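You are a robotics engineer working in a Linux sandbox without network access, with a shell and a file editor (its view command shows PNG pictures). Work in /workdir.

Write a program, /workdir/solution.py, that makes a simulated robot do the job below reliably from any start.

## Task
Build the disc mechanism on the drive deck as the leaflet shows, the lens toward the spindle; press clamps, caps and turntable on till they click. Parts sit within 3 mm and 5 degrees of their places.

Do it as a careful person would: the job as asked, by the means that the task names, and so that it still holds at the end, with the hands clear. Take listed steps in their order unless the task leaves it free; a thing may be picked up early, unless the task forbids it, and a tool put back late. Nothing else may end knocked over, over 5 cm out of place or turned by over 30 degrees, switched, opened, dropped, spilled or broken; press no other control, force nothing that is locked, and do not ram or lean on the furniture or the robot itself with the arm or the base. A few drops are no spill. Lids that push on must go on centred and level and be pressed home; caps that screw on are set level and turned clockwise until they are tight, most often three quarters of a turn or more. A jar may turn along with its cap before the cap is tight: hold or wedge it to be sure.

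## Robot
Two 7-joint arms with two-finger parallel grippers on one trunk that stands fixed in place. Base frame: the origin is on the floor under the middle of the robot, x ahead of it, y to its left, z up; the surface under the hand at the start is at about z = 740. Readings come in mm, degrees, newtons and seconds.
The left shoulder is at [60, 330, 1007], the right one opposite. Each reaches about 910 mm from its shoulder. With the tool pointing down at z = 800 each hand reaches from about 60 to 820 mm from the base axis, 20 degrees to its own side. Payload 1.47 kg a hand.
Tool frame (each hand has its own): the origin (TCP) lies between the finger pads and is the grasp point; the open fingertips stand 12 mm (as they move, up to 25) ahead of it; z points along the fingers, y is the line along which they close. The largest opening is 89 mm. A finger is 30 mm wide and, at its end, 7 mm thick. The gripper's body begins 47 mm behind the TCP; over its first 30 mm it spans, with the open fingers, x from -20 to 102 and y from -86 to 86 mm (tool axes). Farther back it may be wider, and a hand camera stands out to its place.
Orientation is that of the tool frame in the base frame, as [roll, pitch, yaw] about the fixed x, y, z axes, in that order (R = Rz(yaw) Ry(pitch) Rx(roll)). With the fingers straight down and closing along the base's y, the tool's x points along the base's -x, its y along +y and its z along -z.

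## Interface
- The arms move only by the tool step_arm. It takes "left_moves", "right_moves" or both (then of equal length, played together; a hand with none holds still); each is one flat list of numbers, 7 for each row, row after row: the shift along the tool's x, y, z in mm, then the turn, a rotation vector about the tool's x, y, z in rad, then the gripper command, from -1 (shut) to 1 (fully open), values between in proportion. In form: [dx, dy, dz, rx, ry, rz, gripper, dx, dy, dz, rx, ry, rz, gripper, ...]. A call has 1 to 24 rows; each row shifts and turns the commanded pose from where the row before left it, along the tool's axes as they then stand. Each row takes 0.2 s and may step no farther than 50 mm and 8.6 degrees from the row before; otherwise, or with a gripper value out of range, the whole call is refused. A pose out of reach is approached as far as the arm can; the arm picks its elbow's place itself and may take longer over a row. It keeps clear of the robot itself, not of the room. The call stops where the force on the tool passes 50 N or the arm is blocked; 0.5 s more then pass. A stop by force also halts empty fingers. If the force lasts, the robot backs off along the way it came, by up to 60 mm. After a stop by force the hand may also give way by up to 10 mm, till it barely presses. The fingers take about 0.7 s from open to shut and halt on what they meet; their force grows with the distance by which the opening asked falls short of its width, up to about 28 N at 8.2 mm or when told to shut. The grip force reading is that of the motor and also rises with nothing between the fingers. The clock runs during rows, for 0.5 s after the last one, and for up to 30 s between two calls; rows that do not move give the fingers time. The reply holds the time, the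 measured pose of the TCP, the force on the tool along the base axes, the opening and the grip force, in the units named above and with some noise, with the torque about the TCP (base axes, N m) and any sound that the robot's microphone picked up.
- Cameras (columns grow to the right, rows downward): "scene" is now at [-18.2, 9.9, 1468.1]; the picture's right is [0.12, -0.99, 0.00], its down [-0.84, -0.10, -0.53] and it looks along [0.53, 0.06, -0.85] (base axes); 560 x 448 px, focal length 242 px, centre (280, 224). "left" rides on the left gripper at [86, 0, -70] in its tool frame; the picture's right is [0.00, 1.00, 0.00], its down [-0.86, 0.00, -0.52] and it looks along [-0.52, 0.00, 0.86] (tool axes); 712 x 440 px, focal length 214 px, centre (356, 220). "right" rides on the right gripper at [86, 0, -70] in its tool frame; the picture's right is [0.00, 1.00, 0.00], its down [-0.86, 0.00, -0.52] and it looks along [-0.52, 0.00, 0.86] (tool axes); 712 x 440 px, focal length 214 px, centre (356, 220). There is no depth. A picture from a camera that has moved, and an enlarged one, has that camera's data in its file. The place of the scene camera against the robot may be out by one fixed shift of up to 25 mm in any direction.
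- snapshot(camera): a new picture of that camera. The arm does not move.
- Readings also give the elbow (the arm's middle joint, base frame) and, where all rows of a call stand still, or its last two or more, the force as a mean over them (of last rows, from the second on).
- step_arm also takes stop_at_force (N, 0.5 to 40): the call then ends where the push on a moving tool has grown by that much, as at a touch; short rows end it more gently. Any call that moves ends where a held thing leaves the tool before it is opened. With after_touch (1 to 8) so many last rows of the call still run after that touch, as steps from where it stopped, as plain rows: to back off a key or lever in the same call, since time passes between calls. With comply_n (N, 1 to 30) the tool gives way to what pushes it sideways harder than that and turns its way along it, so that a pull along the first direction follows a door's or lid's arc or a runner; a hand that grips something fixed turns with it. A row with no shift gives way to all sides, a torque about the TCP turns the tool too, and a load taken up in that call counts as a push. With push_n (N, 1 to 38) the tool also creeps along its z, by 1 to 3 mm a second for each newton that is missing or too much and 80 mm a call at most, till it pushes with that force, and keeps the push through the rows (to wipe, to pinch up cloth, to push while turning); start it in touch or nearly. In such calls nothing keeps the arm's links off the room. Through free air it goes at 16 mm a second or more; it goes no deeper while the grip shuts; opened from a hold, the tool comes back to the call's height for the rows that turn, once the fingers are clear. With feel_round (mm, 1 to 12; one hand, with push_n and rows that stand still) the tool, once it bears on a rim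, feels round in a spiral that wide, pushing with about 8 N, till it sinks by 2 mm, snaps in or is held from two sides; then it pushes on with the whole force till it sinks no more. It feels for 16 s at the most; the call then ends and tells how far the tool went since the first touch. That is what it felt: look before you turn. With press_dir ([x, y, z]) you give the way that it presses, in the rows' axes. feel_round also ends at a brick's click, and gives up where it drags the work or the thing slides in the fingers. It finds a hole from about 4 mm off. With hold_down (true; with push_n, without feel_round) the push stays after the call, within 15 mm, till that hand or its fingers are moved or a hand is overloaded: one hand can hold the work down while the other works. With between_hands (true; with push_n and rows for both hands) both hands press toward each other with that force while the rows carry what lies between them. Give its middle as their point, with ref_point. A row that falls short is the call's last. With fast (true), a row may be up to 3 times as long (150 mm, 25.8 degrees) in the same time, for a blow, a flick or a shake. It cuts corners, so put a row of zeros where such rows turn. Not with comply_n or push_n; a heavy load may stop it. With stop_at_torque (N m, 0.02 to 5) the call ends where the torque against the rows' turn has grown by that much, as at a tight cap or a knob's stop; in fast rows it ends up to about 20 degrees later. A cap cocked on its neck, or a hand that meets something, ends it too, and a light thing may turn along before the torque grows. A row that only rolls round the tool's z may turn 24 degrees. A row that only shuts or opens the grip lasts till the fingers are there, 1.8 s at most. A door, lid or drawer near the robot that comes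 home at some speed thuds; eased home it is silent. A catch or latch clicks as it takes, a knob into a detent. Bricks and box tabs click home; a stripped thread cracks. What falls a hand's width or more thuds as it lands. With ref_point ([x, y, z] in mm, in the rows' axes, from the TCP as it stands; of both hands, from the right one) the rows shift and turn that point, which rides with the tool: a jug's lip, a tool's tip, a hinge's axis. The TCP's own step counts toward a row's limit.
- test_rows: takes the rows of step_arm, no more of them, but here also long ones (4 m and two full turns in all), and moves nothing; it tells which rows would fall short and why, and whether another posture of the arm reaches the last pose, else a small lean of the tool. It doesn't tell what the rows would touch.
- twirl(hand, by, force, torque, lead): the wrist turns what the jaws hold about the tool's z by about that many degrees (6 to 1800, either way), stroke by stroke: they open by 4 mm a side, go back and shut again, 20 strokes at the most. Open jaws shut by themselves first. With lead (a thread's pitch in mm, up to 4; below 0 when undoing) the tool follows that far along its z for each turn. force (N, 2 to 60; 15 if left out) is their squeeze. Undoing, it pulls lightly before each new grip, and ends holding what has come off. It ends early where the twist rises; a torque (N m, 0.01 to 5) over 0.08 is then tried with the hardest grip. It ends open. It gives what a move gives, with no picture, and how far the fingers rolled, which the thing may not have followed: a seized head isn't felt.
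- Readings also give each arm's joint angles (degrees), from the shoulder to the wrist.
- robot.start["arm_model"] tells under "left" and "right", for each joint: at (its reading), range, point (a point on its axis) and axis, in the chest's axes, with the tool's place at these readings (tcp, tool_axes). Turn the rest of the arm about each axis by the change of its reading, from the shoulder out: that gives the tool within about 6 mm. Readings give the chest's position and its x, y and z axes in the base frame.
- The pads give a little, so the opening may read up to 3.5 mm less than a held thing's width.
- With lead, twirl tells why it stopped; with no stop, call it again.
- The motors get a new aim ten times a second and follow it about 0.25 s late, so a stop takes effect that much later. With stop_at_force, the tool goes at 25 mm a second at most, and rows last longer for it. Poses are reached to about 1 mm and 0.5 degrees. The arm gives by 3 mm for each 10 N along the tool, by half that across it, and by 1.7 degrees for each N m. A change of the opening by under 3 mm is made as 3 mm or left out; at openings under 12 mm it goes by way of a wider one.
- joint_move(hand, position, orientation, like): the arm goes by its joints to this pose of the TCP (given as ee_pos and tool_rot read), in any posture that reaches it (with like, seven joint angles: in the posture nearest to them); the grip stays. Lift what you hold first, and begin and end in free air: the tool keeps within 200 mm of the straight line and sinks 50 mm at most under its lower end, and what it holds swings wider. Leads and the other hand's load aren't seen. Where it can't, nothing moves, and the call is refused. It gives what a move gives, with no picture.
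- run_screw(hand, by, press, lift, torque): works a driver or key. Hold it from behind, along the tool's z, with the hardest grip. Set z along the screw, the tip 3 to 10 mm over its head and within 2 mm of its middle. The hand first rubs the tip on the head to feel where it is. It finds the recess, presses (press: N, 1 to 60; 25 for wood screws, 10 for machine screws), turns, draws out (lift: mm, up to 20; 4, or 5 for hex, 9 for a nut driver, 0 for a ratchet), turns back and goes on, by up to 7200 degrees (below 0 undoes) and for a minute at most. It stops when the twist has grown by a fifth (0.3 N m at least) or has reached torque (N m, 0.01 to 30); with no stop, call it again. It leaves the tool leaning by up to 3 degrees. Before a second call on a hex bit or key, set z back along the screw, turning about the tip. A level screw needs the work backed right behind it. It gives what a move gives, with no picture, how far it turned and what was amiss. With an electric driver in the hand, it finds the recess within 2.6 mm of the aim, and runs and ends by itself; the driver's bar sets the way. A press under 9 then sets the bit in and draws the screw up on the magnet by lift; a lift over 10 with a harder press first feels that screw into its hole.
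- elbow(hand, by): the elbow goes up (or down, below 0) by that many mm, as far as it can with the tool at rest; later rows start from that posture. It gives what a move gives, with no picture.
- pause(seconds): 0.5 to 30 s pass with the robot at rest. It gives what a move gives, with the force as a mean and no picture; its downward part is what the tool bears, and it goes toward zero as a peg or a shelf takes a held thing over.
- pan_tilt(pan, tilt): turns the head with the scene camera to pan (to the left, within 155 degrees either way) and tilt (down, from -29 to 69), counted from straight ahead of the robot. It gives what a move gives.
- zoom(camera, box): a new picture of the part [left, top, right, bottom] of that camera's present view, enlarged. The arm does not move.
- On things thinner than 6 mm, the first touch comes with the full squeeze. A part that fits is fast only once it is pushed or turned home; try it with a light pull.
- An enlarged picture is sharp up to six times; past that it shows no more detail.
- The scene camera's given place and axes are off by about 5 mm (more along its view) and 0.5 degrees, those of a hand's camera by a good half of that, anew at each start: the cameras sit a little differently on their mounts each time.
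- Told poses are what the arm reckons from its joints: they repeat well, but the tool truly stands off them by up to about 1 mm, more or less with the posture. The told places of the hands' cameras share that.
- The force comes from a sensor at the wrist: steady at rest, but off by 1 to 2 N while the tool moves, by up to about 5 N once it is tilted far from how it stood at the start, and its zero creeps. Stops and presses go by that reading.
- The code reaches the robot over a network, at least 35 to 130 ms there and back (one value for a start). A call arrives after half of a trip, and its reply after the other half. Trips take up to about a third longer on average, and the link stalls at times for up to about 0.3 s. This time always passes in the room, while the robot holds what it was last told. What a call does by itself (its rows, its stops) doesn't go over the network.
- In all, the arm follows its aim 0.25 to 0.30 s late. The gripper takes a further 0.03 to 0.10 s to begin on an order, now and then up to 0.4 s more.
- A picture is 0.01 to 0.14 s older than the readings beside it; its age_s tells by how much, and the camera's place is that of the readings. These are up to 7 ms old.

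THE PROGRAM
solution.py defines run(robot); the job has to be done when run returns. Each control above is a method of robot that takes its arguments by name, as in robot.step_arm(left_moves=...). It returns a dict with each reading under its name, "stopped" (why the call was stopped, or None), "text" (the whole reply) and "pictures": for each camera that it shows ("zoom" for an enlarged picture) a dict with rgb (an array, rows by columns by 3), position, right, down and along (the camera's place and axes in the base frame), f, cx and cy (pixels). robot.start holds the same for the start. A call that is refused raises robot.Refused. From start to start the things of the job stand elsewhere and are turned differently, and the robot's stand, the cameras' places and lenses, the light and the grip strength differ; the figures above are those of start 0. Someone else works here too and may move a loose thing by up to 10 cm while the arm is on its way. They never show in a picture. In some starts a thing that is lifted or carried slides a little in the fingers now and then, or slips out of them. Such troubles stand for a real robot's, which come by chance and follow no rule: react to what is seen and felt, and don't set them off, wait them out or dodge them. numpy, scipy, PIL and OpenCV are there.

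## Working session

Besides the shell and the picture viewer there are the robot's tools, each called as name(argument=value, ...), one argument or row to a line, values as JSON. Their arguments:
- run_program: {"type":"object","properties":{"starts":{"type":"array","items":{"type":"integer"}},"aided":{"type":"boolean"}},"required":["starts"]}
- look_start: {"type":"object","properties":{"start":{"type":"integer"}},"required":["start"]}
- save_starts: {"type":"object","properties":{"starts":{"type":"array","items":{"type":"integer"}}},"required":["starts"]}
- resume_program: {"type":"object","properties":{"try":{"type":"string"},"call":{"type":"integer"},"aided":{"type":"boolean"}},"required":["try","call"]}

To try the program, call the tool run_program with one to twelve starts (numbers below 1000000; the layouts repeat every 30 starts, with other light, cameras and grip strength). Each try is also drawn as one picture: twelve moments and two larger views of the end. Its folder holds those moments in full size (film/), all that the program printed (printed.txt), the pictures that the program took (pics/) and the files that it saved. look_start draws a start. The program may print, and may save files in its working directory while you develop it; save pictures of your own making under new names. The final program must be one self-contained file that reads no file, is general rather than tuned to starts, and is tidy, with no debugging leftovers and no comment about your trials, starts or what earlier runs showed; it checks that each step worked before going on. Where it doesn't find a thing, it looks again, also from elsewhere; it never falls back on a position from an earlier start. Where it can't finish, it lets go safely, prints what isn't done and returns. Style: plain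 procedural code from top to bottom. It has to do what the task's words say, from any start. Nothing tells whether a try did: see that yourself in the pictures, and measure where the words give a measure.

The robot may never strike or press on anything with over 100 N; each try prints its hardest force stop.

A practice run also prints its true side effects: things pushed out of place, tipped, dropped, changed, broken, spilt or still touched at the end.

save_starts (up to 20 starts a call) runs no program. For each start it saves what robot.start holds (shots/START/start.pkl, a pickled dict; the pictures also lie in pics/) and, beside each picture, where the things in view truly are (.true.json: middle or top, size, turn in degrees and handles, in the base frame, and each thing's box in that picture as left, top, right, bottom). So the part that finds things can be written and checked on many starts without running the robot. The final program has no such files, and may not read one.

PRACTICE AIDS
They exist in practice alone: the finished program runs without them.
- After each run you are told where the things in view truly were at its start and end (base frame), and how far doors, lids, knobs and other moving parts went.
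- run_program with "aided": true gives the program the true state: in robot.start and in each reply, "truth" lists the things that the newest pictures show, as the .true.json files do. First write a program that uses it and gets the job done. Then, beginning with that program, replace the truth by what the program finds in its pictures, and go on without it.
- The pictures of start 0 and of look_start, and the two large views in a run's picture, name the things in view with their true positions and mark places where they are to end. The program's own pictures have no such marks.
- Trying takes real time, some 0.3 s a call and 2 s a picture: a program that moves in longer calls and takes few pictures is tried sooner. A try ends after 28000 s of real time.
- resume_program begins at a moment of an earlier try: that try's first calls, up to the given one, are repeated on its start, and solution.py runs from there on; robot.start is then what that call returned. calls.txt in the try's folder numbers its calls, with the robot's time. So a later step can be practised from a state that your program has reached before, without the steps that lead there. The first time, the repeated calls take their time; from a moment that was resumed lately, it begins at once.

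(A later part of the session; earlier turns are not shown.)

View /workdir/v/a.png

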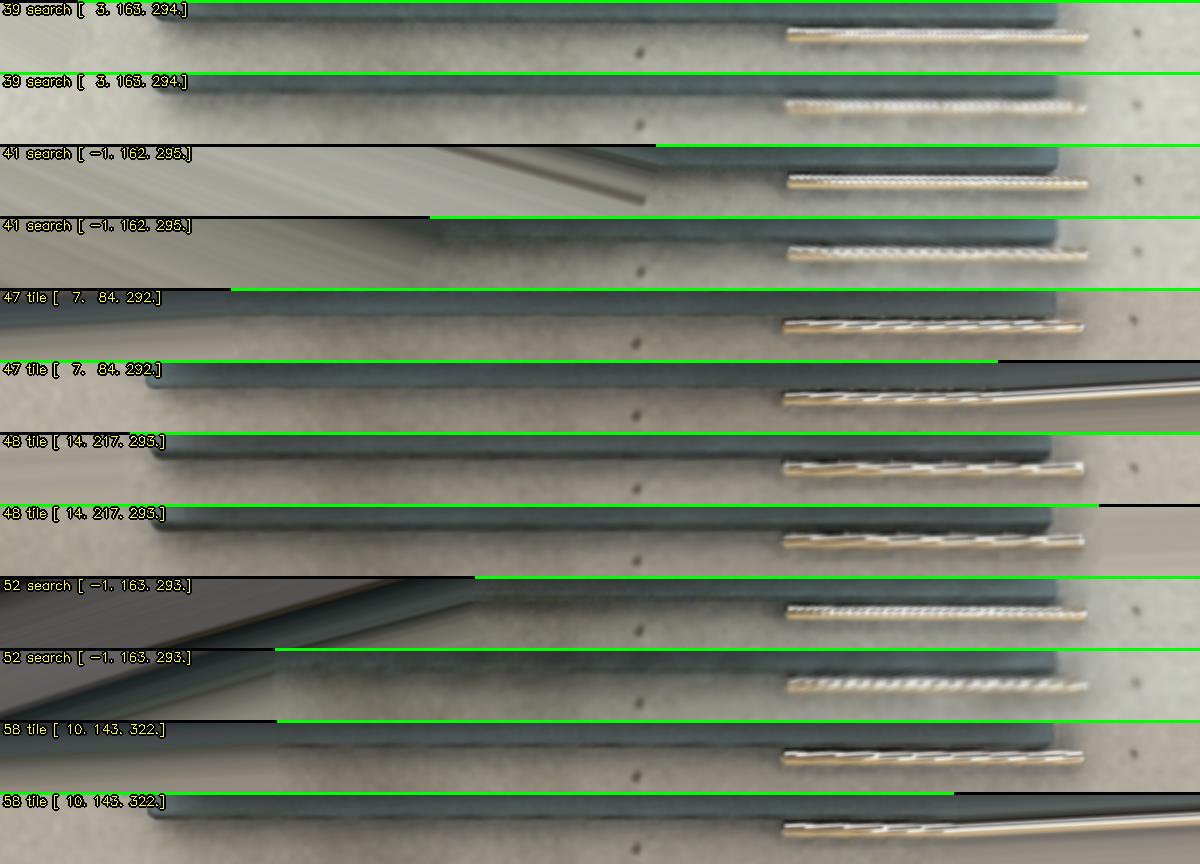

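```bash
cd /workdir && ls && wc -l src/*.py
```

```text
brief.sh
build.py
crop.py
devutil.py
exstat.py
inhand.py
lint.py
mont.py
o1.txt
o2.txt
pics
plotlay.py
q1.py
q2.py
q3.py
resume.py
runs
shots
solution.py
src
start0
step.py
sub.py
summ.py
t10.py
t11.py
t12.py
t13.py
t14.py
t15.py
t16.py
t17.py
t18.py
t19.py
t2.py
t20.py
t21.py
t22.py
t23.py
t24.py
t25.py
t26.py
t27.py
t28.py
t3.py
t4.py
t5.py
t6.py
t7.py
t8.py
t9.py
t_bundle.py
t_ortho.py
truth.py
unused.py
v
x1.py
x2.py
x3.py
x_feel.py
x_rail.py
x_resume.py
    80 src/a_head.py
   105 src/b_shape.py
   139 src/c_models.py
   149 src/d_fit.py
    38 src/devtail.py
   309 src/e_move.py
    50 src/explib.py
   259 src/f_look.py
   319 src/g_find.py
   223 src/h_plan.py
   361 src/i_handle.py
   121 src/z_run.py
  2153 total
```

```bash
cd /workdir && cat src/g_find.py
```

```text
# ---------------------------------------------------------------- finding the parts

def set_on(model, frame, position, height):
    """The pose, turned as the frame is, with the model's middle over the position and its foot at this height."""
    turned = pose(axes=frame[:3, :3])
    x, y, _ = position - place(turned, model.middle)
    return shift(x, y, height - place(turned, model.points)[:, 2].min()) @ turned


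def on_deck(position):
    local = place(inverse(cell.deck), position)
    return local[2] > 19 and (np.abs(local[:2]) < DECK.high[:2]).all()


def grounds_near(kind, position, reach):
    """The slopes and heights at which such a part may lie near the position: flat, or tipped over the mat's edge."""
    if on_deck(position):
        return [(np.eye(4), MAT_Z + level) for level in DECK_LEVELS]
    radius, local = SHAPES[kind].radius, place(inverse(cell.mat), position)
    beyond = np.abs(local[:2]) - MAT.high[:2]
    heights = {MAT_Z: beyond.max() < reach, TABLE_Z: beyond.max() > -reach}
    grounds = [(np.eye(4), height) for height, there in heights.items() if there]
    for axis in (0, 1):
        if abs(beyond[axis] - radius / 2) < reach + radius and kind != 'rail':
            hinge = np.cross(Z, np.sign(local[axis]) * cell.mat[:3, axis])
            grounds += [(turn(hinge, degrees), TABLE_Z) for degrees in (12, 22, 33)]
    return grounds


def resting_poses(kind, position, reach, lies):
    return [set_on(SHAPES[kind], slope @ turn(Z, degrees) @ attitude, position, height)
            for slope, height in grounds_near(kind, position, reach) for attitude, yaws in lies for degrees in yaws]


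def middle_of(kind, frame):
    return place(frame, SHAPES[kind].middle)


def rests(kind, frame, slack):
    """Whether the part could lie in this pose: by itself, or leaning on the mat, a stand or the deck."""
    points = place(frame, SHAPES[kind].points)
    if on_deck(middle_of(kind, frame)):
        seated = [(SHAPES[part.kind], part.frame) for part in cell.parts if part.seat is not None]
        return abs(room_for(points, [(DECK_TOP, cell.deck), (DECK_BODY, cell.deck)] + seated)) < slack + 1
    middle = place(inverse(cell.mat), middle_of(kind, frame))
    on_mat = points[:, 2].min() > MAT_Z - 1
    past_edge = middle[0] < -205 or on_mat and (np.abs(middle[:2]) > MAT.high[:2] + slack).any()
    if past_edge or points[:, 2].min() < TABLE_Z - slack:
        return False
    apart = room_for(points, [(STANDS, cell.mat), (DECK_BODY, cell.deck)] + [(MAT, cell.mat)] * (not on_mat))
    attitudes = LIES[kind] + (RARELY_LIES[kind] if kind != 'rail' else [])
    by_itself = any(abs(frame[2, 2] - attitude[2, 2]) < 1e-3 for attitude, _ in attitudes)
    return apart > -slack and (apart < slack or by_itself)


def likeness(views, kind, frame):
    """How well, from 0 to 1, the views show the part's paints, its telling one above all, where the pose puts them."""
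    matches, telling = [True], []
    for view in views:
        points, paints = painted_points(SHAPES[kind], place(inverse(frame), view.camera[:3, 3]))
        seen = in_sight(view, place(frame, points))
        if seen.any():
            maps = paint_maps(sample(view, project(view, place(frame, points[seen]))[0], 1), cell.arms[view.hand].white)
            match = maps[paints[seen], np.arange(seen.sum())] > 0
            matches.extend(match)
            telling.extend(match[np.array(list(PAINTS))[paints[seen]] == MARK.get(kind, '')])
    return np.sqrt(np.mean(matches) * np.mean(telling if len(telling) > 5 * len(views) else matches))


def best_view(views, position):
    """The view that shows most of what lies round the position, from nearest."""
    square = np.r_[position[:2], MAT_Z] + surface_points(box(-60, 60, -60, 60, 0, 20), 20)
    worth = [in_sight(view, square).mean() - 0.002 * np.linalg.norm(view.camera[:3, 3] - position) for view in views]
    return views[np.argmax(worth)]


def candidates(views, kinds, rare):
    """For each kind, the few places on the table that look most like it."""
    scored = {kind: [] for kind in kinds}
    for x, y in product(range(-168, 230, 64), range(-504, 540, 64)):
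        centre = place(cell.mat, [x, y, 0])
        level = charted(best_view(views, centre), centre, 110)
        shown = ndimage.uniform_filter(level.paints[:, 55:-55, 55:-55], (1, 4, 4)).max((1, 2)) > 0.5
        for kind in kinds:
            unmarked = kind not in MARK or rare and kind == 'pickup'  # which may lie on its mark
            if level.seen[70:-70, 70:-70].any() and (unmarked or shown[list(PAINTS).index(MARK[kind])]):
                frames = resting_poses(kind, centre, 32, LIES[kind] + RARELY_LIES[kind] * rare)
                slid = [slide([level], SHAPES[kind], frame, 38) for frame in frames]
                scored[kind] += [(score, middle_of(kind, frame)) for score, frame in slid if rests(kind, frame, 3.5)]
    found = {kind: [] for kind in kinds}
    for kind in kinds:
        for _, position in sorted(scored[kind], key=lambda entry: -entry[0]):
            if len(found[kind]) < 8 and all(np.linalg.norm(position - kept) > 18 for kept in found[kind]):
                found[kind].append(position)
    return found


def locate(views, kind, position, reach, tumbles=0):
    """The score and best pose of such a part within reach of the position, with so many leaning poses tried too."""
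    model = SHAPES[kind]
    twins = [(SHAPES[part.kind], part.frame) for part in cell.parts if part.frame is not None
             and (part.kind == kind and part.seat is not None or (kind, part.kind) == ('rail', 'clamp'))]
    levels = [charted(hiding(view, twins), position, 2 * model.radius + reach + 5 + 20 * on_deck(position), 1.2,
                      130 if on_deck(position) else 25, DECK_BORDERS * (kind == 'rail')) for view in views]
    found = []
    for lies, doubt in ((LIES, 0), (RARELY_LIES, 0.1 if kind == 'rail' or len(views) > 1 else 1)):
        slid = [slide(levels, model, frame, reach) for frame in resting_poses(kind, position, reach, lies[kind])]
        slid.sort(key=lambda entry: -entry[0])
        found += [(score - doubt - 2 * (not rests(kind, frame, 2.5)), score, frame) for score, frame in slid[:40]]
    found.sort(key=lambda entry: -entry[0])
    chance = np.random.default_rng(0)
    for trial, size in enumerate(np.geomspace(1, 0.1, tumbles)):
        index = trial % 6
        step = size * chance.normal(size=6) * [0, 0, 5, 0.4, 0.4, 0.15]
        score, frame = slide(levels, model, nudged(found[index][2] @ pose(model.middle), step) @ pose(-model.middle), 6)
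        if score - 0.3 > found[index][0] and rests(kind, frame, 2.5):
            found[index] = (score - 0.3, score, frame)
    return max(found, key=lambda entry: entry[0])[1:]


def spot_taken(kind, frame, but=None):
    """Whether a part in this pose would lie in something else that is known."""
    model = SHAPES[kind]
    core = place(frame, model.middle + 0.6 * (model.points - model.middle))
    solid = [thing for thing in things(but) if thing[0] is not SURROUNDINGS]
    return room_for(np.vstack([core, middle_of(kind, frame)]), solid) < -3.5 * on_deck(middle_of(kind, frame))


def mistrust(kind, frame):
    """What is taken off the score where closer looks have not found such a part; for a rail, all along that line."""
    blanks = np.reshape(cell.blanks[kind], (-1, 3))
    near = np.linalg.norm((blanks - middle_of(kind, frame))[:, :2], axis=1) < 20
    if kind == 'rail':
        local = place(inverse(frame), blanks)
        near |= np.linalg.norm(local[:, :2], axis=1) < 8 + 0.07 * np.abs(local[:, 2])
    return 0.8 * near.sum()


def gone(part, views):
    """Whether the views show the part's place on the table, and nothing like it there."""
    position = middle_of(part.kind, part.frame)
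    showing = [view for view in views if in_sight(view, place(part.frame, SHAPES[part.kind].points)).all()]
    if on_deck(position) or not showing:
        return False
    return all(locate([view], part.kind, position, 10)[0] < 0.6 * LEAST_SCORE[part.kind] for view in showing)


def identify(views, rare):
    """Forget the parts that the views show to be gone, and give those without a pose the best places found."""
    views = [hiding(view, [(DECK_BLOCK, cell.deck), (LEAFLET_BLOCK, cell.leaflet)]) for view in views]
    for part in cell.parts:
        if part.frame is not None and gone(part, views):
            part.frame = None
    missing = [part for part in cell.parts if part.frame is None]
    kinds = [kind for kind in LEAST_SCORE if any(part.kind == kind for part in missing)]
    for kind, positions in candidates(views, kinds, rare).items():
        positions = [position for position in positions if room_for(position[None], things()) > 0]
        located = [locate([best_view(views, position)], kind, position, 7) for position in positions]
        leads = sorted(((score - mistrust(kind, frame), frame) for score, frame in located), key=lambda lead: -lead[0])
        cell.leads[kind] += leads
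        for score, frame in leads:
            free = [part for part in missing if part.kind == kind and part.frame is None]
            note('candidate', kind, score, frame, spot_taken(kind, frame))
            if free and score > LEAST_SCORE[kind] and not spot_taken(kind, frame):
                free[0].frame = frame


def sweep(hand, higher=0):
    """Pictures of this hand's side of the table, strip by strip."""
    views = []
    set_opening(hand, FULL_GAP)
    for y in np.arange(-375, 430, 133)[::SIDE[hand]]:
        tool = cell.mat @ shift(-10, y, 0) @ turn(Z, -90 * SIDE[hand]) @ shift(50 - higher, 0, 220 + higher / 2) @ DOWN
        if SIDE[hand] * place(cell.mat, y * Y)[1] > 0 and travel(hand, tool):
            hold_still()
            views += [look(hand, place(cell.mat, [x, y, 0]), 105) for x in (-100, 85)]
            keep('tile', views[-2:])
    return views


def unrolled(kind, frame):
    """The pose, for a rail with its x axis as nearly down as can be."""
    across = unit(np.cross(Z, frame[:3, 2]))
    return pose(frame[:3, 3], np.c_[np.cross(across, frame[:3, 2]), across, frame[:3, 2]]) if kind == 'rail' else frame


def right_end_up(views, kind, frame):
    """The pose, for a cap on end turned over if need be: only its lower end has a dark hole."""
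    if kind != 'cap' or abs(frame[2, 2]) < 0.8:
        return frame
    model = SHAPES[kind]
    turned = frame @ pose(model.middle) @ turn(X, 180) @ pose(-model.middle)
    hole_up, hole_down = (turned, frame) if frame[2, 2] > 0 else (frame, turned)
    rings = [place(hole_up, circle(np.zeros(3), radius, 1)[:, :3]) for radius in (1, 3.8)]
    hole, face = [np.median([sample(view, project(view, ring)[0], 1)[:, 0] for view in views]) for ring in rings]
    note('hole', hole / face)
    return hole_up if hole < 0.7 * face else hole_down


def levelled(part, frame):
    """The pose set flat on the mat, the table or the deck's top; None where the part plainly does not lie so."""
    kind, middle = part.kind, middle_of(part.kind, frame)
    for attitude, _ in LIES[kind] + [UPRIGHT] * (kind != 'rail'):
        if kind in ('clamp', 'pickup') or abs(attitude[2, 2]) > 0.9:
            axis, wanted = frame[:3, :3] @ attitude[2, :3], Z
        else:
            axis, wanted = frame[:3, 2], frame[:3, 2] * [1, 1, 0]
        for height in (MAT_Z + DECK_LEVELS[0],) if on_deck(middle) else (MAT_Z, TABLE_Z):
            flat = set_on(SHAPES[kind], aligning(axis, wanted) @ frame, middle, height)
            free = rests(kind, flat, 1) and room_for(place(flat, SHAPES[kind].points), things(part)) > -1
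            if max(angle(axis, wanted) / 3.5, abs(middle_of(kind, flat)[2] - middle[2]) / 2.5) < (1.6 if free else 1):
                return flat
    return None


def stereo_views(hand, point, reach, facing):
    """Two close pictures of a place, taken side by side, by this hand and turned as in facing if that can be."""
    ground = shift(*point[:2], MAT_Z + 35 * on_deck(point))
    for hand, height, degrees in product((hand, other(hand)), (150, 190, 240), sorted(range(-150, 181, 30), key=abs)):
        middle = ground @ turn(Z, heading(facing) + 180 + degrees) @ shift(60, 0, height - 70) @ DOWN
        pair = [middle @ shift(y=y) for y in (-50, 50)]
        pair.sort(key=lambda tool: np.linalg.norm(tool[:3, 3] - cell.arms[hand].aim[:3, 3]))
        fingers = finger_points(cell.arms[hand].opening)
        free = all(room_for(place(tool, fingers), things()) > 8 and within_reach(hand, tool)
                   for tool in (*pair, middle))
        if free and travel(hand, pair[0]):
            hold_still()
            first = look(hand, point, reach)
            move(hand, pair[1], 34)
            hold_still()
            return [first, look(hand, point, reach)]
    return []


def examine(hand, part, facing):
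    """Look closely at where the part should lie and take its exact pose. Tells whether it is there."""
    kind, model, position = part.kind, SHAPES[part.kind], middle_of(part.kind, part.frame)
    views = stereo_views(hand, position, model.radius + 22, facing)
    keep('examine', views, kind=kind, position=position)
    if not views:
        return False
    for tumbles in (1200,) if on_deck(position) else (0, 1200):
        score, rough = locate(views, kind, position, 16, tumbles)
        rough = right_end_up(views, kind, rough)
        frame, support = fit(views, model, rough, known=(rough, firmness(2, 5)))
        note('examine', kind, score, support, likeness(views, kind, frame), frame, offset(frame, rough), tumbles)
        plain = score / LEAST_SCORE[kind] + support > 1.62 - part.faint and support > (0.25 if tumbles else 0.4)
        if plain and likeness(views, kind, frame) > 0.3 - part.faint and not spot_taken(kind, frame, part):
            flat = levelled(part, frame)
            if flat is not None:
                frame = fit(views, model, flat, (1, 0.7, 0.5, 0.3), lying_flat(flat, 3))[0]
            part.frame = unrolled(kind, frame)
            return True
    return False


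def search_views(part, views):
    keep('search', views)
    for rare in (False, True):
        if views and part.frame is None:
            identify(views, rare)


def views_round(hand, position):
    """Pictures from high up of all that lies round a place."""
    arm, ground = cell.arms[hand], np.r_[position[:2], MAT_Z]
    set_opening(hand, FULL_GAP)
    stations = viewpoints(hand, ground, 290, 0) or viewpoints(hand, ground, 260, 100)
    if not stations or not travel(hand, min(stations, key=lambda tool: angle(tool[:3, 0], arm.aim[:3, 0]))):
        return []
    hold_still()
    return [look(hand, position + side * arm.aim[:3, 0], 100) for side in (-60, 60)]


def follow_lead(part, least):
    """Give the part the best place found in this search, if its score is at least this share of a plain one."""
    leads = [(score, frame) for score, frame in cell.leads[part.kind] if not spot_taken(part.kind, frame)]
    score, frame = max(leads, key=lambda lead: lead[0], default=(-np.inf, None))
    note('lead', score, frame)
    if score > least * LEAST_SCORE[part.kind]:
        part.frame = frame


def search_deck(hand, part):
    """Look for a part that may have fallen on the deck."""
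    for x in (-58, 58):
        views = stereo_views(hand, place(cell.deck, [x, 0, 30]), 85, cell.arms[hand].aim)
        keep('searchdeck', views, kind=part.kind, x=x)
        for dx, y in product((-28, 28), (-48, 0, 48)) if views else ():
            score, frame = locate(views, part.kind, place(cell.deck, [x + dx, y, 30]), 36)
            if likeness(views, part.kind, frame) > 0.25:
                cell.leads[part.kind].append((score - mistrust(part.kind, frame), frame))
    follow_lead(part, 0.8)


def write_off(part):
    """Note that the part was not to be had where it seemed to lie."""
    cell.blanks[part.kind].append(middle_of(part.kind, part.frame))
    part.frame = None


def search_for(hand, part):
    """Look for a part round where it was, on the deck, and all over the table; at last a faint lead will do."""
    cell.leads[part.kind] = []
    if part.missed_at is not None:
        search_views(part, views_round(hand, part.missed_at))
    if part.frame is None and part.lifted:
        search_deck(hand, part)
    for side in (hand, other(hand)):
        if part.frame is None:
            search_views(part, sweep(side, 60 if part.missed_at is None or part.faint else 0))
    if part.frame is None and part.faint and not part.lifted:
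        search_deck(hand, part)
    if part.frame is None:
        follow_lead(part, 0.1)
        part.faint = min(part.faint + 0.15, 0.45)
    note('searched', part.kind, part.frame)
```

```bash
cd /workdir && cat src/a_head.py src/b_shape.py src/c_models.py
```

```text
"""Build the disc mechanism on the drive deck, in the order of the leaflet.

Every thing is known by a model of boxes and cones, whose edges are fitted to the pictures of the
hand cameras. Each part is found, taken, looked at in the fingers, set in by feel and checked.
Lengths are in mm and angles in degrees; a pose is a 4 x 4 matrix, in the base frame unless told.
"""
from functools import lru_cache
from itertools import product
from types import SimpleNamespace

import cv2
import numpy as np
from scipy import ndimage
from scipy.optimize import least_squares
from scipy.spatial.transform import Rotation

X, Y, Z = np.eye(3)
TABLE_Z, MAT_Z = 740.0, 748.0

cell = SimpleNamespace()  # what is known of the robot and the things; filled in by run


# ---------------------------------------------------------------- poses

def unit(v):
    return v / np.maximum(np.linalg.norm(v, axis=-1, keepdims=True), 1e-9)


def pose(position=(0, 0, 0), axes=np.eye(3)):
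    result = np.eye(4)
    result[:3, :3], result[:3, 3] = axes, position
    return result


def shift(x=0.0, y=0.0, z=0.0):
    return pose((x, y, z))


def turn(axis, degrees):
    return pose(axes=Rotation.from_rotvec(unit(np.asarray(axis, float)) * np.radians(degrees)).as_matrix())


def inverse(frame):
    return pose(-frame[:3, :3].T @ frame[:3, 3], frame[:3, :3].T)


def place(frame, points):
    return np.asarray(points, float) @ frame[:3, :3].T + frame[:3, 3]


def angle(a, b):
    return np.degrees(np.arccos(np.clip(unit(a) @ unit(b), -1, 1)))


def heading(frame):
    return np.degrees(np.arctan2(frame[1, 0], frame[0, 0]))


def rotation_vector(axes):
    return cv2.Rodrigues(np.ascontiguousarray(axes))[0].ravel()


def nudged(frame, step):
    """The pose shifted by step[:3] and turned about its own origin by step[3:] (rad)."""
    return pose(frame[:3, 3] + step[:3], cv2.Rodrigues(np.array(step[3:], float))[0] @ frame[:3, :3])


def offset(frame, reference):
    """The step that takes the reference to the pose."""
    return np.r_[frame[:3, 3] - reference[:3, 3], rotation_vector(frame[:3, :3] @ reference[:3, :3].T)]


def aligning(a, b):
    """The smallest turn that takes direction a to direction b."""
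    axis = np.cross(a, b)
    if np.linalg.norm(axis) < 1e-9:
        axis = np.cross(a, X if abs(a[0]) < 0.9 else Y)
    return turn(axis, angle(a, b))


# ---------------------------------------------------------------- shapes

PAINTS = {  # ranges of log(red / green), log(green / blue) and log brightness, all against the mat's grey
    'black': ((-0.3, 0.12), (-0.35, 0.15), (-4, -0.6)), 'white': ((-0.03, 0.04), (-0.05, 0.05), (0.08, 1)),
    'blue': ((-0.8, -0.2), (-0.8, -0.25), (-1, 1)), 'green': ((-0.9, -0.25), (0.12, 0.55), (-1.3, 1)),
    'red': ((0.55, 1.6), (-0.06, 0.2), (-0.9, 1)), 'orange': ((0.32, 0.7), (0.26, 1.3), (-0.7, 1)),
    'gold': ((0.08, 0.34), (0.45, 1.5), (-0.9, 1)), 'cream': ((0.02, 0.1), (0.11, 0.25), (-0.1, 1)),
    'steel': ((-0.05, 0.1), (-0.07, 0.14), (-0.7, 1))}


def box(x0, x1, y0, y1, z0, z1, paint=None):
    return [SimpleNamespace(round=False, low=np.minimum([x0, y0, z0], [x1, y1, z1]).astype(float),
                            high=np.maximum([x0, y0, z0], [x1, y1, z1]).astype(float), paint=paint)]


def lathe(profile, paint=None, at=(0, 0)):
    """Cones about an upright axis, from a rising list of (radius, height)."""
    return [SimpleNamespace(round=True, at=np.array(at, float), r0=r0, z0=z0, r1=r1, z1=z1, paint=paint,
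                            low=np.r_[np.subtract(at, max(r0, r1)), z0], high=np.r_[np.add(at, max(r0, r1)), z1])
            for (r0, z0), (r1, z1) in zip(profile, profile[1:]) if z1 > z0]


def circle(centre, radius, spacing):
    """Points and tangents round a level circle."""
    count = max(8, int(2 * np.pi * radius / spacing))
    a = (np.arange(count) + 0.5) * 2 * np.pi / count
    ring = np.c_[np.cos(a), np.sin(a), np.zeros(count)]
    return np.c_[centre + radius * ring, np.cross(Z, ring)]


def line(a, b, spacing):
    """Points and tangents along a straight edge."""
    count = int(round(np.linalg.norm(b - a) / spacing))
    along = (np.arange(count)[:, None] + 0.5) / max(count, 1)
    return np.c_[a + along * (b - a), np.tile(unit(b - a), (count, 1))]


def edge_list(solids, marks, spacing):
    """The solids' sharp edges, and the level circles (x, y, z, radius) marked on them."""
    edges, circles = [], set(marks)
    for s in solids:
        if s.round:
            circles |= {(*s.at, s.z0, s.r0), (*s.at, s.z1, s.r1)}
            continue
        for axis in range(3):
            for corner in ((0, 0), (0, 1), (1, 0), (1, 1)):
                a = np.where(np.insert(corner, axis, 0), s.high, s.low)
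                b = np.where(np.insert(corner, axis, 1), s.high, s.low)
                edges.append(line(a, b, spacing))
    return edges + [circle(np.array(c[:3]), c[3], spacing) for c in sorted(circles)]


def shape(solids, marks=(), spacing=1.5):
    """A model: its solids, and points on its edges."""
    boxes, cones = [s for s in solids if not s.round], [s for s in solids if s.round]
    edges = np.vstack(edge_list(solids, marks, spacing))
    low, high = edges[:, :3].min(0), edges[:, :3].max(0)
    middle = (low + high) / 2
    hoops = [circle(np.array([*s.at, z]), s.r0, 3) for s in cones for z in np.arange(s.z0 + 3, s.z1 - 1, 3)]
    return SimpleNamespace(
        solids=solids, spacing=spacing, edges=edges, points=np.vstack([edges, *hoops])[:, :3],
        low=low, high=high, middle=middle, radius=np.linalg.norm(edges[:, :3] - middle, axis=1).max(),
        bounds=np.array([[s.low, s.high] for s in boxes + cones]),
        boxes=np.array([[s.low, s.high] for s in boxes]).reshape(-1, 2, 3),
        cones=np.array([[*s.at, s.r0, s.z0, s.r1, s.z1] for s in cones]).reshape(-1, 6),
        paints=np.array([list(PAINTS).index(s.paint) if s.paint else -1 for s in boxes + cones]))


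def cast(model, eye, rays, inset=0.06):
    """How far along each ray from the eye each solid is met, in ray lengths; inf for a miss."""
    rays = np.where(np.abs(rays) < 1e-9, 1e-9, rays)[:, None, :]
    a = (model.boxes[:, 0] + inset - eye) / rays
    b = (model.boxes[:, 1] - inset - eye) / rays
    enter, leave = np.minimum(a, b).max(2), np.maximum(a, b).min(2)
    cones = model.cones
    to_axis, flat = cones[:, :2] - eye[:2], rays[:, 0, :2]
    square = (flat ** 2).sum(1)[:, None]
    nearest = flat @ to_axis.T / square
    radius = np.minimum(cones[:, 2], cones[:, 4]) - inset
    spread = nearest ** 2 - ((to_axis ** 2).sum(1) - radius ** 2) / square
    half = np.where(spread > 0, np.sqrt(np.abs(spread)), -1e6)
    a = (cones[:, 3] + inset - eye[2]) / rays[..., 2]
    b = (cones[:, 5] - inset - eye[2]) / rays[..., 2]
    enter = np.hstack([enter, np.maximum(nearest - half, np.minimum(a, b))])
    leave = np.hstack([leave, np.minimum(nearest + half, np.maximum(a, b))])
    return np.where((enter < leave) & (leave > 0), enter, np.inf)


def outline(model, eye):
    """Points and tangents on the sides of the model's cones where the eye sees them end."""
    found = [np.zeros((0, 6))]
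    for x, y, r0, z0, r1, z1 in model.cones:
        cosine = (r0 + (r1 - r0) / (z1 - z0) * (eye[2] - z0)) / max(np.hypot(eye[0] - x, eye[1] - y), 1e-6)
        if abs(cosine) < 1 and z1 - z0 > model.spacing:
            for a in np.arctan2(eye[1] - y, eye[0] - x) + np.arccos(cosine) * np.array([-1, 1]):
                found.append(line(np.array([x + r0 * np.cos(a), y + r0 * np.sin(a), z0]),
                                  np.array([x + r1 * np.cos(a), y + r1 * np.sin(a), z1]), model.spacing))
    return np.vstack(found)


def visible_edges(model, eye):
    edges = np.vstack([model.edges, outline(model, eye)])
    return edges[cast(model, eye, edges[:, :3] - eye).min(1) > 1]


# ---------------------------------------------------------------- the things of the job

PINS = {'cream gear': (-72.0, 6.8, 58), 'orange gear': (-68.5, -37.7, 52),
        'white gear': (62.0, 38.0, 58), 'blue gear': (-38.0, 30.8, 52)}
SPINDLE_RING, MOTOR_RINGS = (2.0, -10.0), ((-88.0, -45.0), (86.8, 38.0))
SADDLES_X, RAILS_Y = (30.0, 98.0), (10.0, -30.0)
RAIL_WIDTH, RAIL_LENGTH = 4, 75
RAIL_ENDS = np.outer((-37, 37), Z)  # where its bright side ends


def deck_shape():
    solids = box(-111.7, 111.7, -71.7, 71.7, 0, 8) + box(-105.6, 105.6, -65.7, 65.7, 17.5, 19.9)
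    marks = []
    for at in ((98, -58), (0, -58), (0, 58), (-98, 58)):
        solids += lathe([(2.7, 20), (2.7, 20.7)], at=at)
    for x, y, top in PINS.values():
        solids += lathe([(4, 20), (4, 35.1), (2, 35.1), (2, top - 3.8), (0.8, top)], at=(x, y))
    for at in (SPINDLE_RING, *MOTOR_RINGS):
        solids += lathe([(14.8, 20), (14.8, 25.9)], at=at)
        marks.append((*at, 25.9, 13.5))
    for x, outward in zip(SADDLES_X, (-1, 1)):
        solids += box(x - 3.9, x + 3.9, -35.9, 15.9, 20, 29.7) + box(x - 3.9, x + 3.9, -22.9, 2.9, 29.7, 34)
        for y in (0, -20):
            solids += lathe([(1.8, 34), (1.8, 39.4), (0.7, 42)], at=(x, y))
        for y in RAILS_Y:
            solids += box(x - 4, x + 4, y + 3.6, y + 5.5, 29.7, 33.9) + box(x - 4, x + 4, y - 3.6, y - 5.5, 29.7, 33.9)
            solids += box(x + 5.2 * outward, x + 7 * outward, y - 5.6, y + 5.6, 29.7, 33.9)
    return shape(solids, marks, 2.0)


def sides(x, y, z, width):
    """The ends of a level rectangle's sides, each with the width of the line that it makes in a picture."""
    corners = [(x, y, z), (-x, y, z), (-x, -y, z), (x, -y, z)]
    return [(corners[index - 1], corner, width) for index, corner in enumerate(corners)]


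def gear_shape(radius, paint):
    solids = lathe([(radius - 0.8, 0), (radius - 0.8, 4), (6.45, 4), (6.45, 14.8)], paint)
    return shape(solids, [(0, 0, 14.8, 2.15), (0, 0, 4, radius + 0.7), (0, 0, 4.85, radius - 3.45)], 1.2)


MOTOR_BODY = [(11, 0), (12, 0.9), (12, 12.9), (11, 14)]
SHAPES = {
    'gear motor': shape(lathe(MOTOR_BODY, 'gold') + lathe([(5, 15.5), (5, 22)], 'steel'), (), 1.2),
    'spindle motor': shape(lathe(MOTOR_BODY, 'steel') + lathe([(3.4, 14), (3.4, 15.3)], 'gold')
                           + lathe([(1.5, 15.3), (1.5, 22.4), (0.6, 25)], 'steel'), (), 1.2),
    'rail': shape(lathe([(2, -37.5), (2, 37.5)]), (), 1.2),
    'clamp': shape(box(-4.5, 4.5, -25, 25, 0, 4, 'green') + box(-4.45, 4.45, -6, 6, 4, 13.6, 'green'),
                   [(0, y, z, 2.3) for y in (-10, 10) for z in (0, 4)], 1.2),
    'pickup': shape(box(-13.6, 13.6, -14.9, 14.9, 0, 18, 'steel') + box(-10, 10, -25.8, 25.8, 8.2, 11.9, 'steel')
                    + box(-10, 10, 23, 25.3, 4, 8.2, 'steel') + box(-10, 10, -23, -25.3, 4, 8.2, 'steel')
                    + box(4, 13, -11, 11, 18, 18.7, 'orange')
                    + lathe([(5.45, 18), (5.45, 18.5)], 'black', (-5, 0))
                    + lathe([(3.4, 18.5), (3.4, 19.3)], 'blue', (-5, 0)), (), 1.5),
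    'cream gear': gear_shape(28, 'cream'),
    'orange gear': gear_shape(16, 'orange'),
    'white gear': gear_shape(20, 'white'),
    'blue gear': gear_shape(13, 'blue'),
    'cap': shape(lathe([(6.5, 0), (6.5, 10.8), (5.5, 11.95)], 'red'), [(0, 0, 8.2, 6.5), (0, 0, 0, 2.2)], 0.9),
    'turntable': shape(lathe([(14, 0), (14, 2.35), (7, 2.35), (7, 10.2)], 'black')
                       + lathe([(7.2, 10.2), (7.2, 11.8), (5.5, 13.85)], 'gold'), (), 1.2),
}
MARK = {'gear motor': 'gold', 'clamp': 'green', 'pickup': 'orange', 'cream gear': 'cream', 'orange gear': 'orange',
        'blue gear': 'blue', 'cap': 'red', 'turntable': 'black'}
LEAST_SCORE = {'cap': 3, 'clamp': 3.5, 'blue gear': 5, 'cream gear': 4.5, 'turntable': 5, 'orange gear': 5.5,
               'gear motor': 4.5, 'pickup': 4.5, 'white gear': 4.5, 'spindle motor': 3.3, 'rail': 2.8}  # plainest first
UPRIGHT, UPSIDE_DOWN, ALL_ROUND = (np.eye(4), [0]), (turn(X, 180), [0]), range(0, 360, 15)
LIES = {kind: [UPRIGHT] for kind in SHAPES} | {  # attitudes, each with the yaws that differ
    'rail': [(turn(Y, 90), range(0, 180, 3))], 'clamp': [(turn(Y, 90), range(0, 360, 8))],
    'pickup': [(np.eye(4), range(0, 360, 8))], 'cap': [UPRIGHT, UPSIDE_DOWN]}
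RARELY_LIES = {
    'gear motor': [(turn(Y, 90), ALL_ROUND), (turn(Y, 128), ALL_ROUND), UPSIDE_DOWN],
    'spindle motor': [(turn(Y, 90), ALL_ROUND), (turn(Y, 134), ALL_ROUND)],
    'rail': [(turn(Y, 90 - slope), range(0, 360, 3)) for slope in (7, 12)],
    'clamp': [(turn(Y, degrees), range(0, 180, 8)) for degrees in (0, 180)],
    'pickup': [(turn(*tilt), range(0, 360, 10)) for tilt in ((X, 90), (X, 270), (Y, 90), (Y, 176), (Y, 270))],
    'cream gear': [UPSIDE_DOWN, (turn(Y, 154), ALL_ROUND)], 'white gear': [UPSIDE_DOWN, (turn(Y, 143), ALL_ROUND)],
    'orange gear': [UPSIDE_DOWN, (turn(Y, 134), ALL_ROUND)], 'blue gear': [UPSIDE_DOWN, (turn(Y, 124), ALL_ROUND)],
    'cap': [(turn(Y, 90), ALL_ROUND)], 'turntable': [UPSIDE_DOWN, (turn(Y, 123), ALL_ROUND)]}
HOLDS = {  # upright grips, the best first: the width, the fingertips' height over the part's origin, and the yaws
    'gear motor': [(24, 7.5, ALL_ROUND), (24, 10, ALL_ROUND)],
    'spindle motor': [(24, 7.5, ALL_ROUND), (24, 10, ALL_ROUND)],
    'rail': [(RAIL_WIDTH, -5, (0, 180)), (RAIL_WIDTH, -3.2, (0, 180)), (RAIL_LENGTH, -1.7, (90, 270)),
             (RAIL_WIDTH, -1.5, (0, 180))],
    'clamp': [(9, 5.5, (90, 270)), (9, 9.5, (90, 270))],
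    'pickup': [(30, 13, (0, 180)), (28, 9.5, (90, 270))],
    'cap': [(13, 2.5, ALL_ROUND), (13, 8.6, ALL_ROUND)],
    'turntable': [(14, 4, ALL_ROUND), (14, 8.8, ALL_ROUND)],
} | {gear: [(13, 6, ALL_ROUND), (13, 9.5, ALL_ROUND)] for gear in PINS}
STEPS = (  # the leaflet's order: the kind, its seat on the deck, and how far over its seat it first meets the deck
    [('gear motor', shift(*ring, 20), 6) for ring in MOTOR_RINGS] + [('spindle motor', shift(*SPINDLE_RING, 20), 6)]
    + [('rail', shift(64, y, 32.3) @ turn(Y, 90), 4) for y in RAILS_Y]
    + [('clamp', shift(x, -10, 34), 8) for x in SADDLES_X] + [('pickup', shift(64, -10, 26), 8)]
    + [(gear, shift(x, y, 35.4), top - 35.4) for gear, (x, y, top) in PINS.items()]
    + [('cap', shift(*PINS[gear][:2], 51), 7) for gear in ('cream gear', 'white gear')]
    + [('turntable', shift(*SPINDLE_RING, 36), 9)])
CLICKS = ('clamp', 'cap', 'turntable')
DECK = deck_shape()
DECK_TOP = shape(box(-105.6, 105.6, -65.7, 65.7, 0, 20), (), 50)  # counts as ground, which fingertips may touch
DECK_BODY = shape(box(-112, 112, -72, 72, 0, 8) + box(-106, 106, -66, 66, 8, 17) + DECK.solids[2:], (), 50)
DECK_BLOCK = shape(box(-113, 113, -73, 73, 0, 21), (), 50)
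BARE_SPOT = shift(-36, -30, 20.7)  # where fingertips have room to stand on the empty deck
DECK_LEVELS = (20, 26, 32, 39, 45, 51, 58)  # heights at which a stray part may lie on the deck
MAT = shape(box(-160, 160, -380, 380, -40, 0), (), 8)
MAT_TOP = shape(box(-160, 160, -380, 380, -0.2, 0), (), 8)
MAT_BLOCK = shape(box(-161, 161, -381, 381, -40, 0), (), 50)
TABLE_EDGE = ((-203, -700, -8), (-203, 700, -8), 12)
MAT_BORDERS = sides(160, 380, 0, 5) + sides(160, 380, -8, 5) + [TABLE_EDGE]
DECK_BORDERS = sides(105.6, 65.7, 19, 4) + sides(111, 71, 4, 3)
STANDS = shape([s for x in (30.5, 71.5) for y in (-182, -238) for s in box(x - 7, x + 7, y - 3, y + 3, 0, 13)])
LEAFLET = shape(box(0, 3, -210, 210, 0, 297), (), 8)
LEAFLET_BLOCK = shape(box(0, 130, -215, 215, 0, 297), (), 50)  # with the props behind it
LEAFLET_LEAN = 30
SURROUNDINGS = shape(  # in the mat's frame: the rack on the left, the wall, and the cloth and bench on the right
    box(-830, 90, 620, 1000, 578, 624) + box(-830, 90, 620, 1000, -748, 330) + box(40, 90, 620, 670, 330, 1050)
    + box(-830, -780, 620, 670, 330, 1050) + box(520, 700, -1000, 1000, -748, 1050)
    + box(70, 300, -680, -475, -8, 45) + box(25, 70, -680, -540, -8, 45) + box(-200, 500, -1300, -680, -8, 230), (), 40)


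def tip_ahead(gap):
    """How far the fingertips stand ahead of the TCP at this opening."""
    return 24.75 - 53 + np.sqrt(53 ** 2 - ((gap - 19) / 2) ** 2)


def finger_solids(gap):
    tip, solids = tip_ahead(gap), []
    for side in (-1, 1):
        inner = side * gap / 2
        solids += box(-15, 15, inner, inner + side * 7, tip - 40, tip)
        solids += box(-8, 8, inner + side * 7, inner + side * 12.5, tip - 40, tip - 7)
        solids += box(-14, 14, inner + side * 3, inner + side * 24, -50, tip - 36)
        solids += box(-7, 7, inner + side * 24, side * (0.35 * gap + 55), -75, tip - 52)
    return solids


HAND_BODY = (box(-27, 27, -53, 53, -100, -46) + box(-38, 38, -56, 53, -250, -100) + box(-58, -27, -17, 17, -123, -79))
HAND_CAMERA = box(74, 100, -16, 16, -100, -63) + box(100, 111, -16, 16, -95, -72) + box(30, 80, -7, 7, -128, -88)
```

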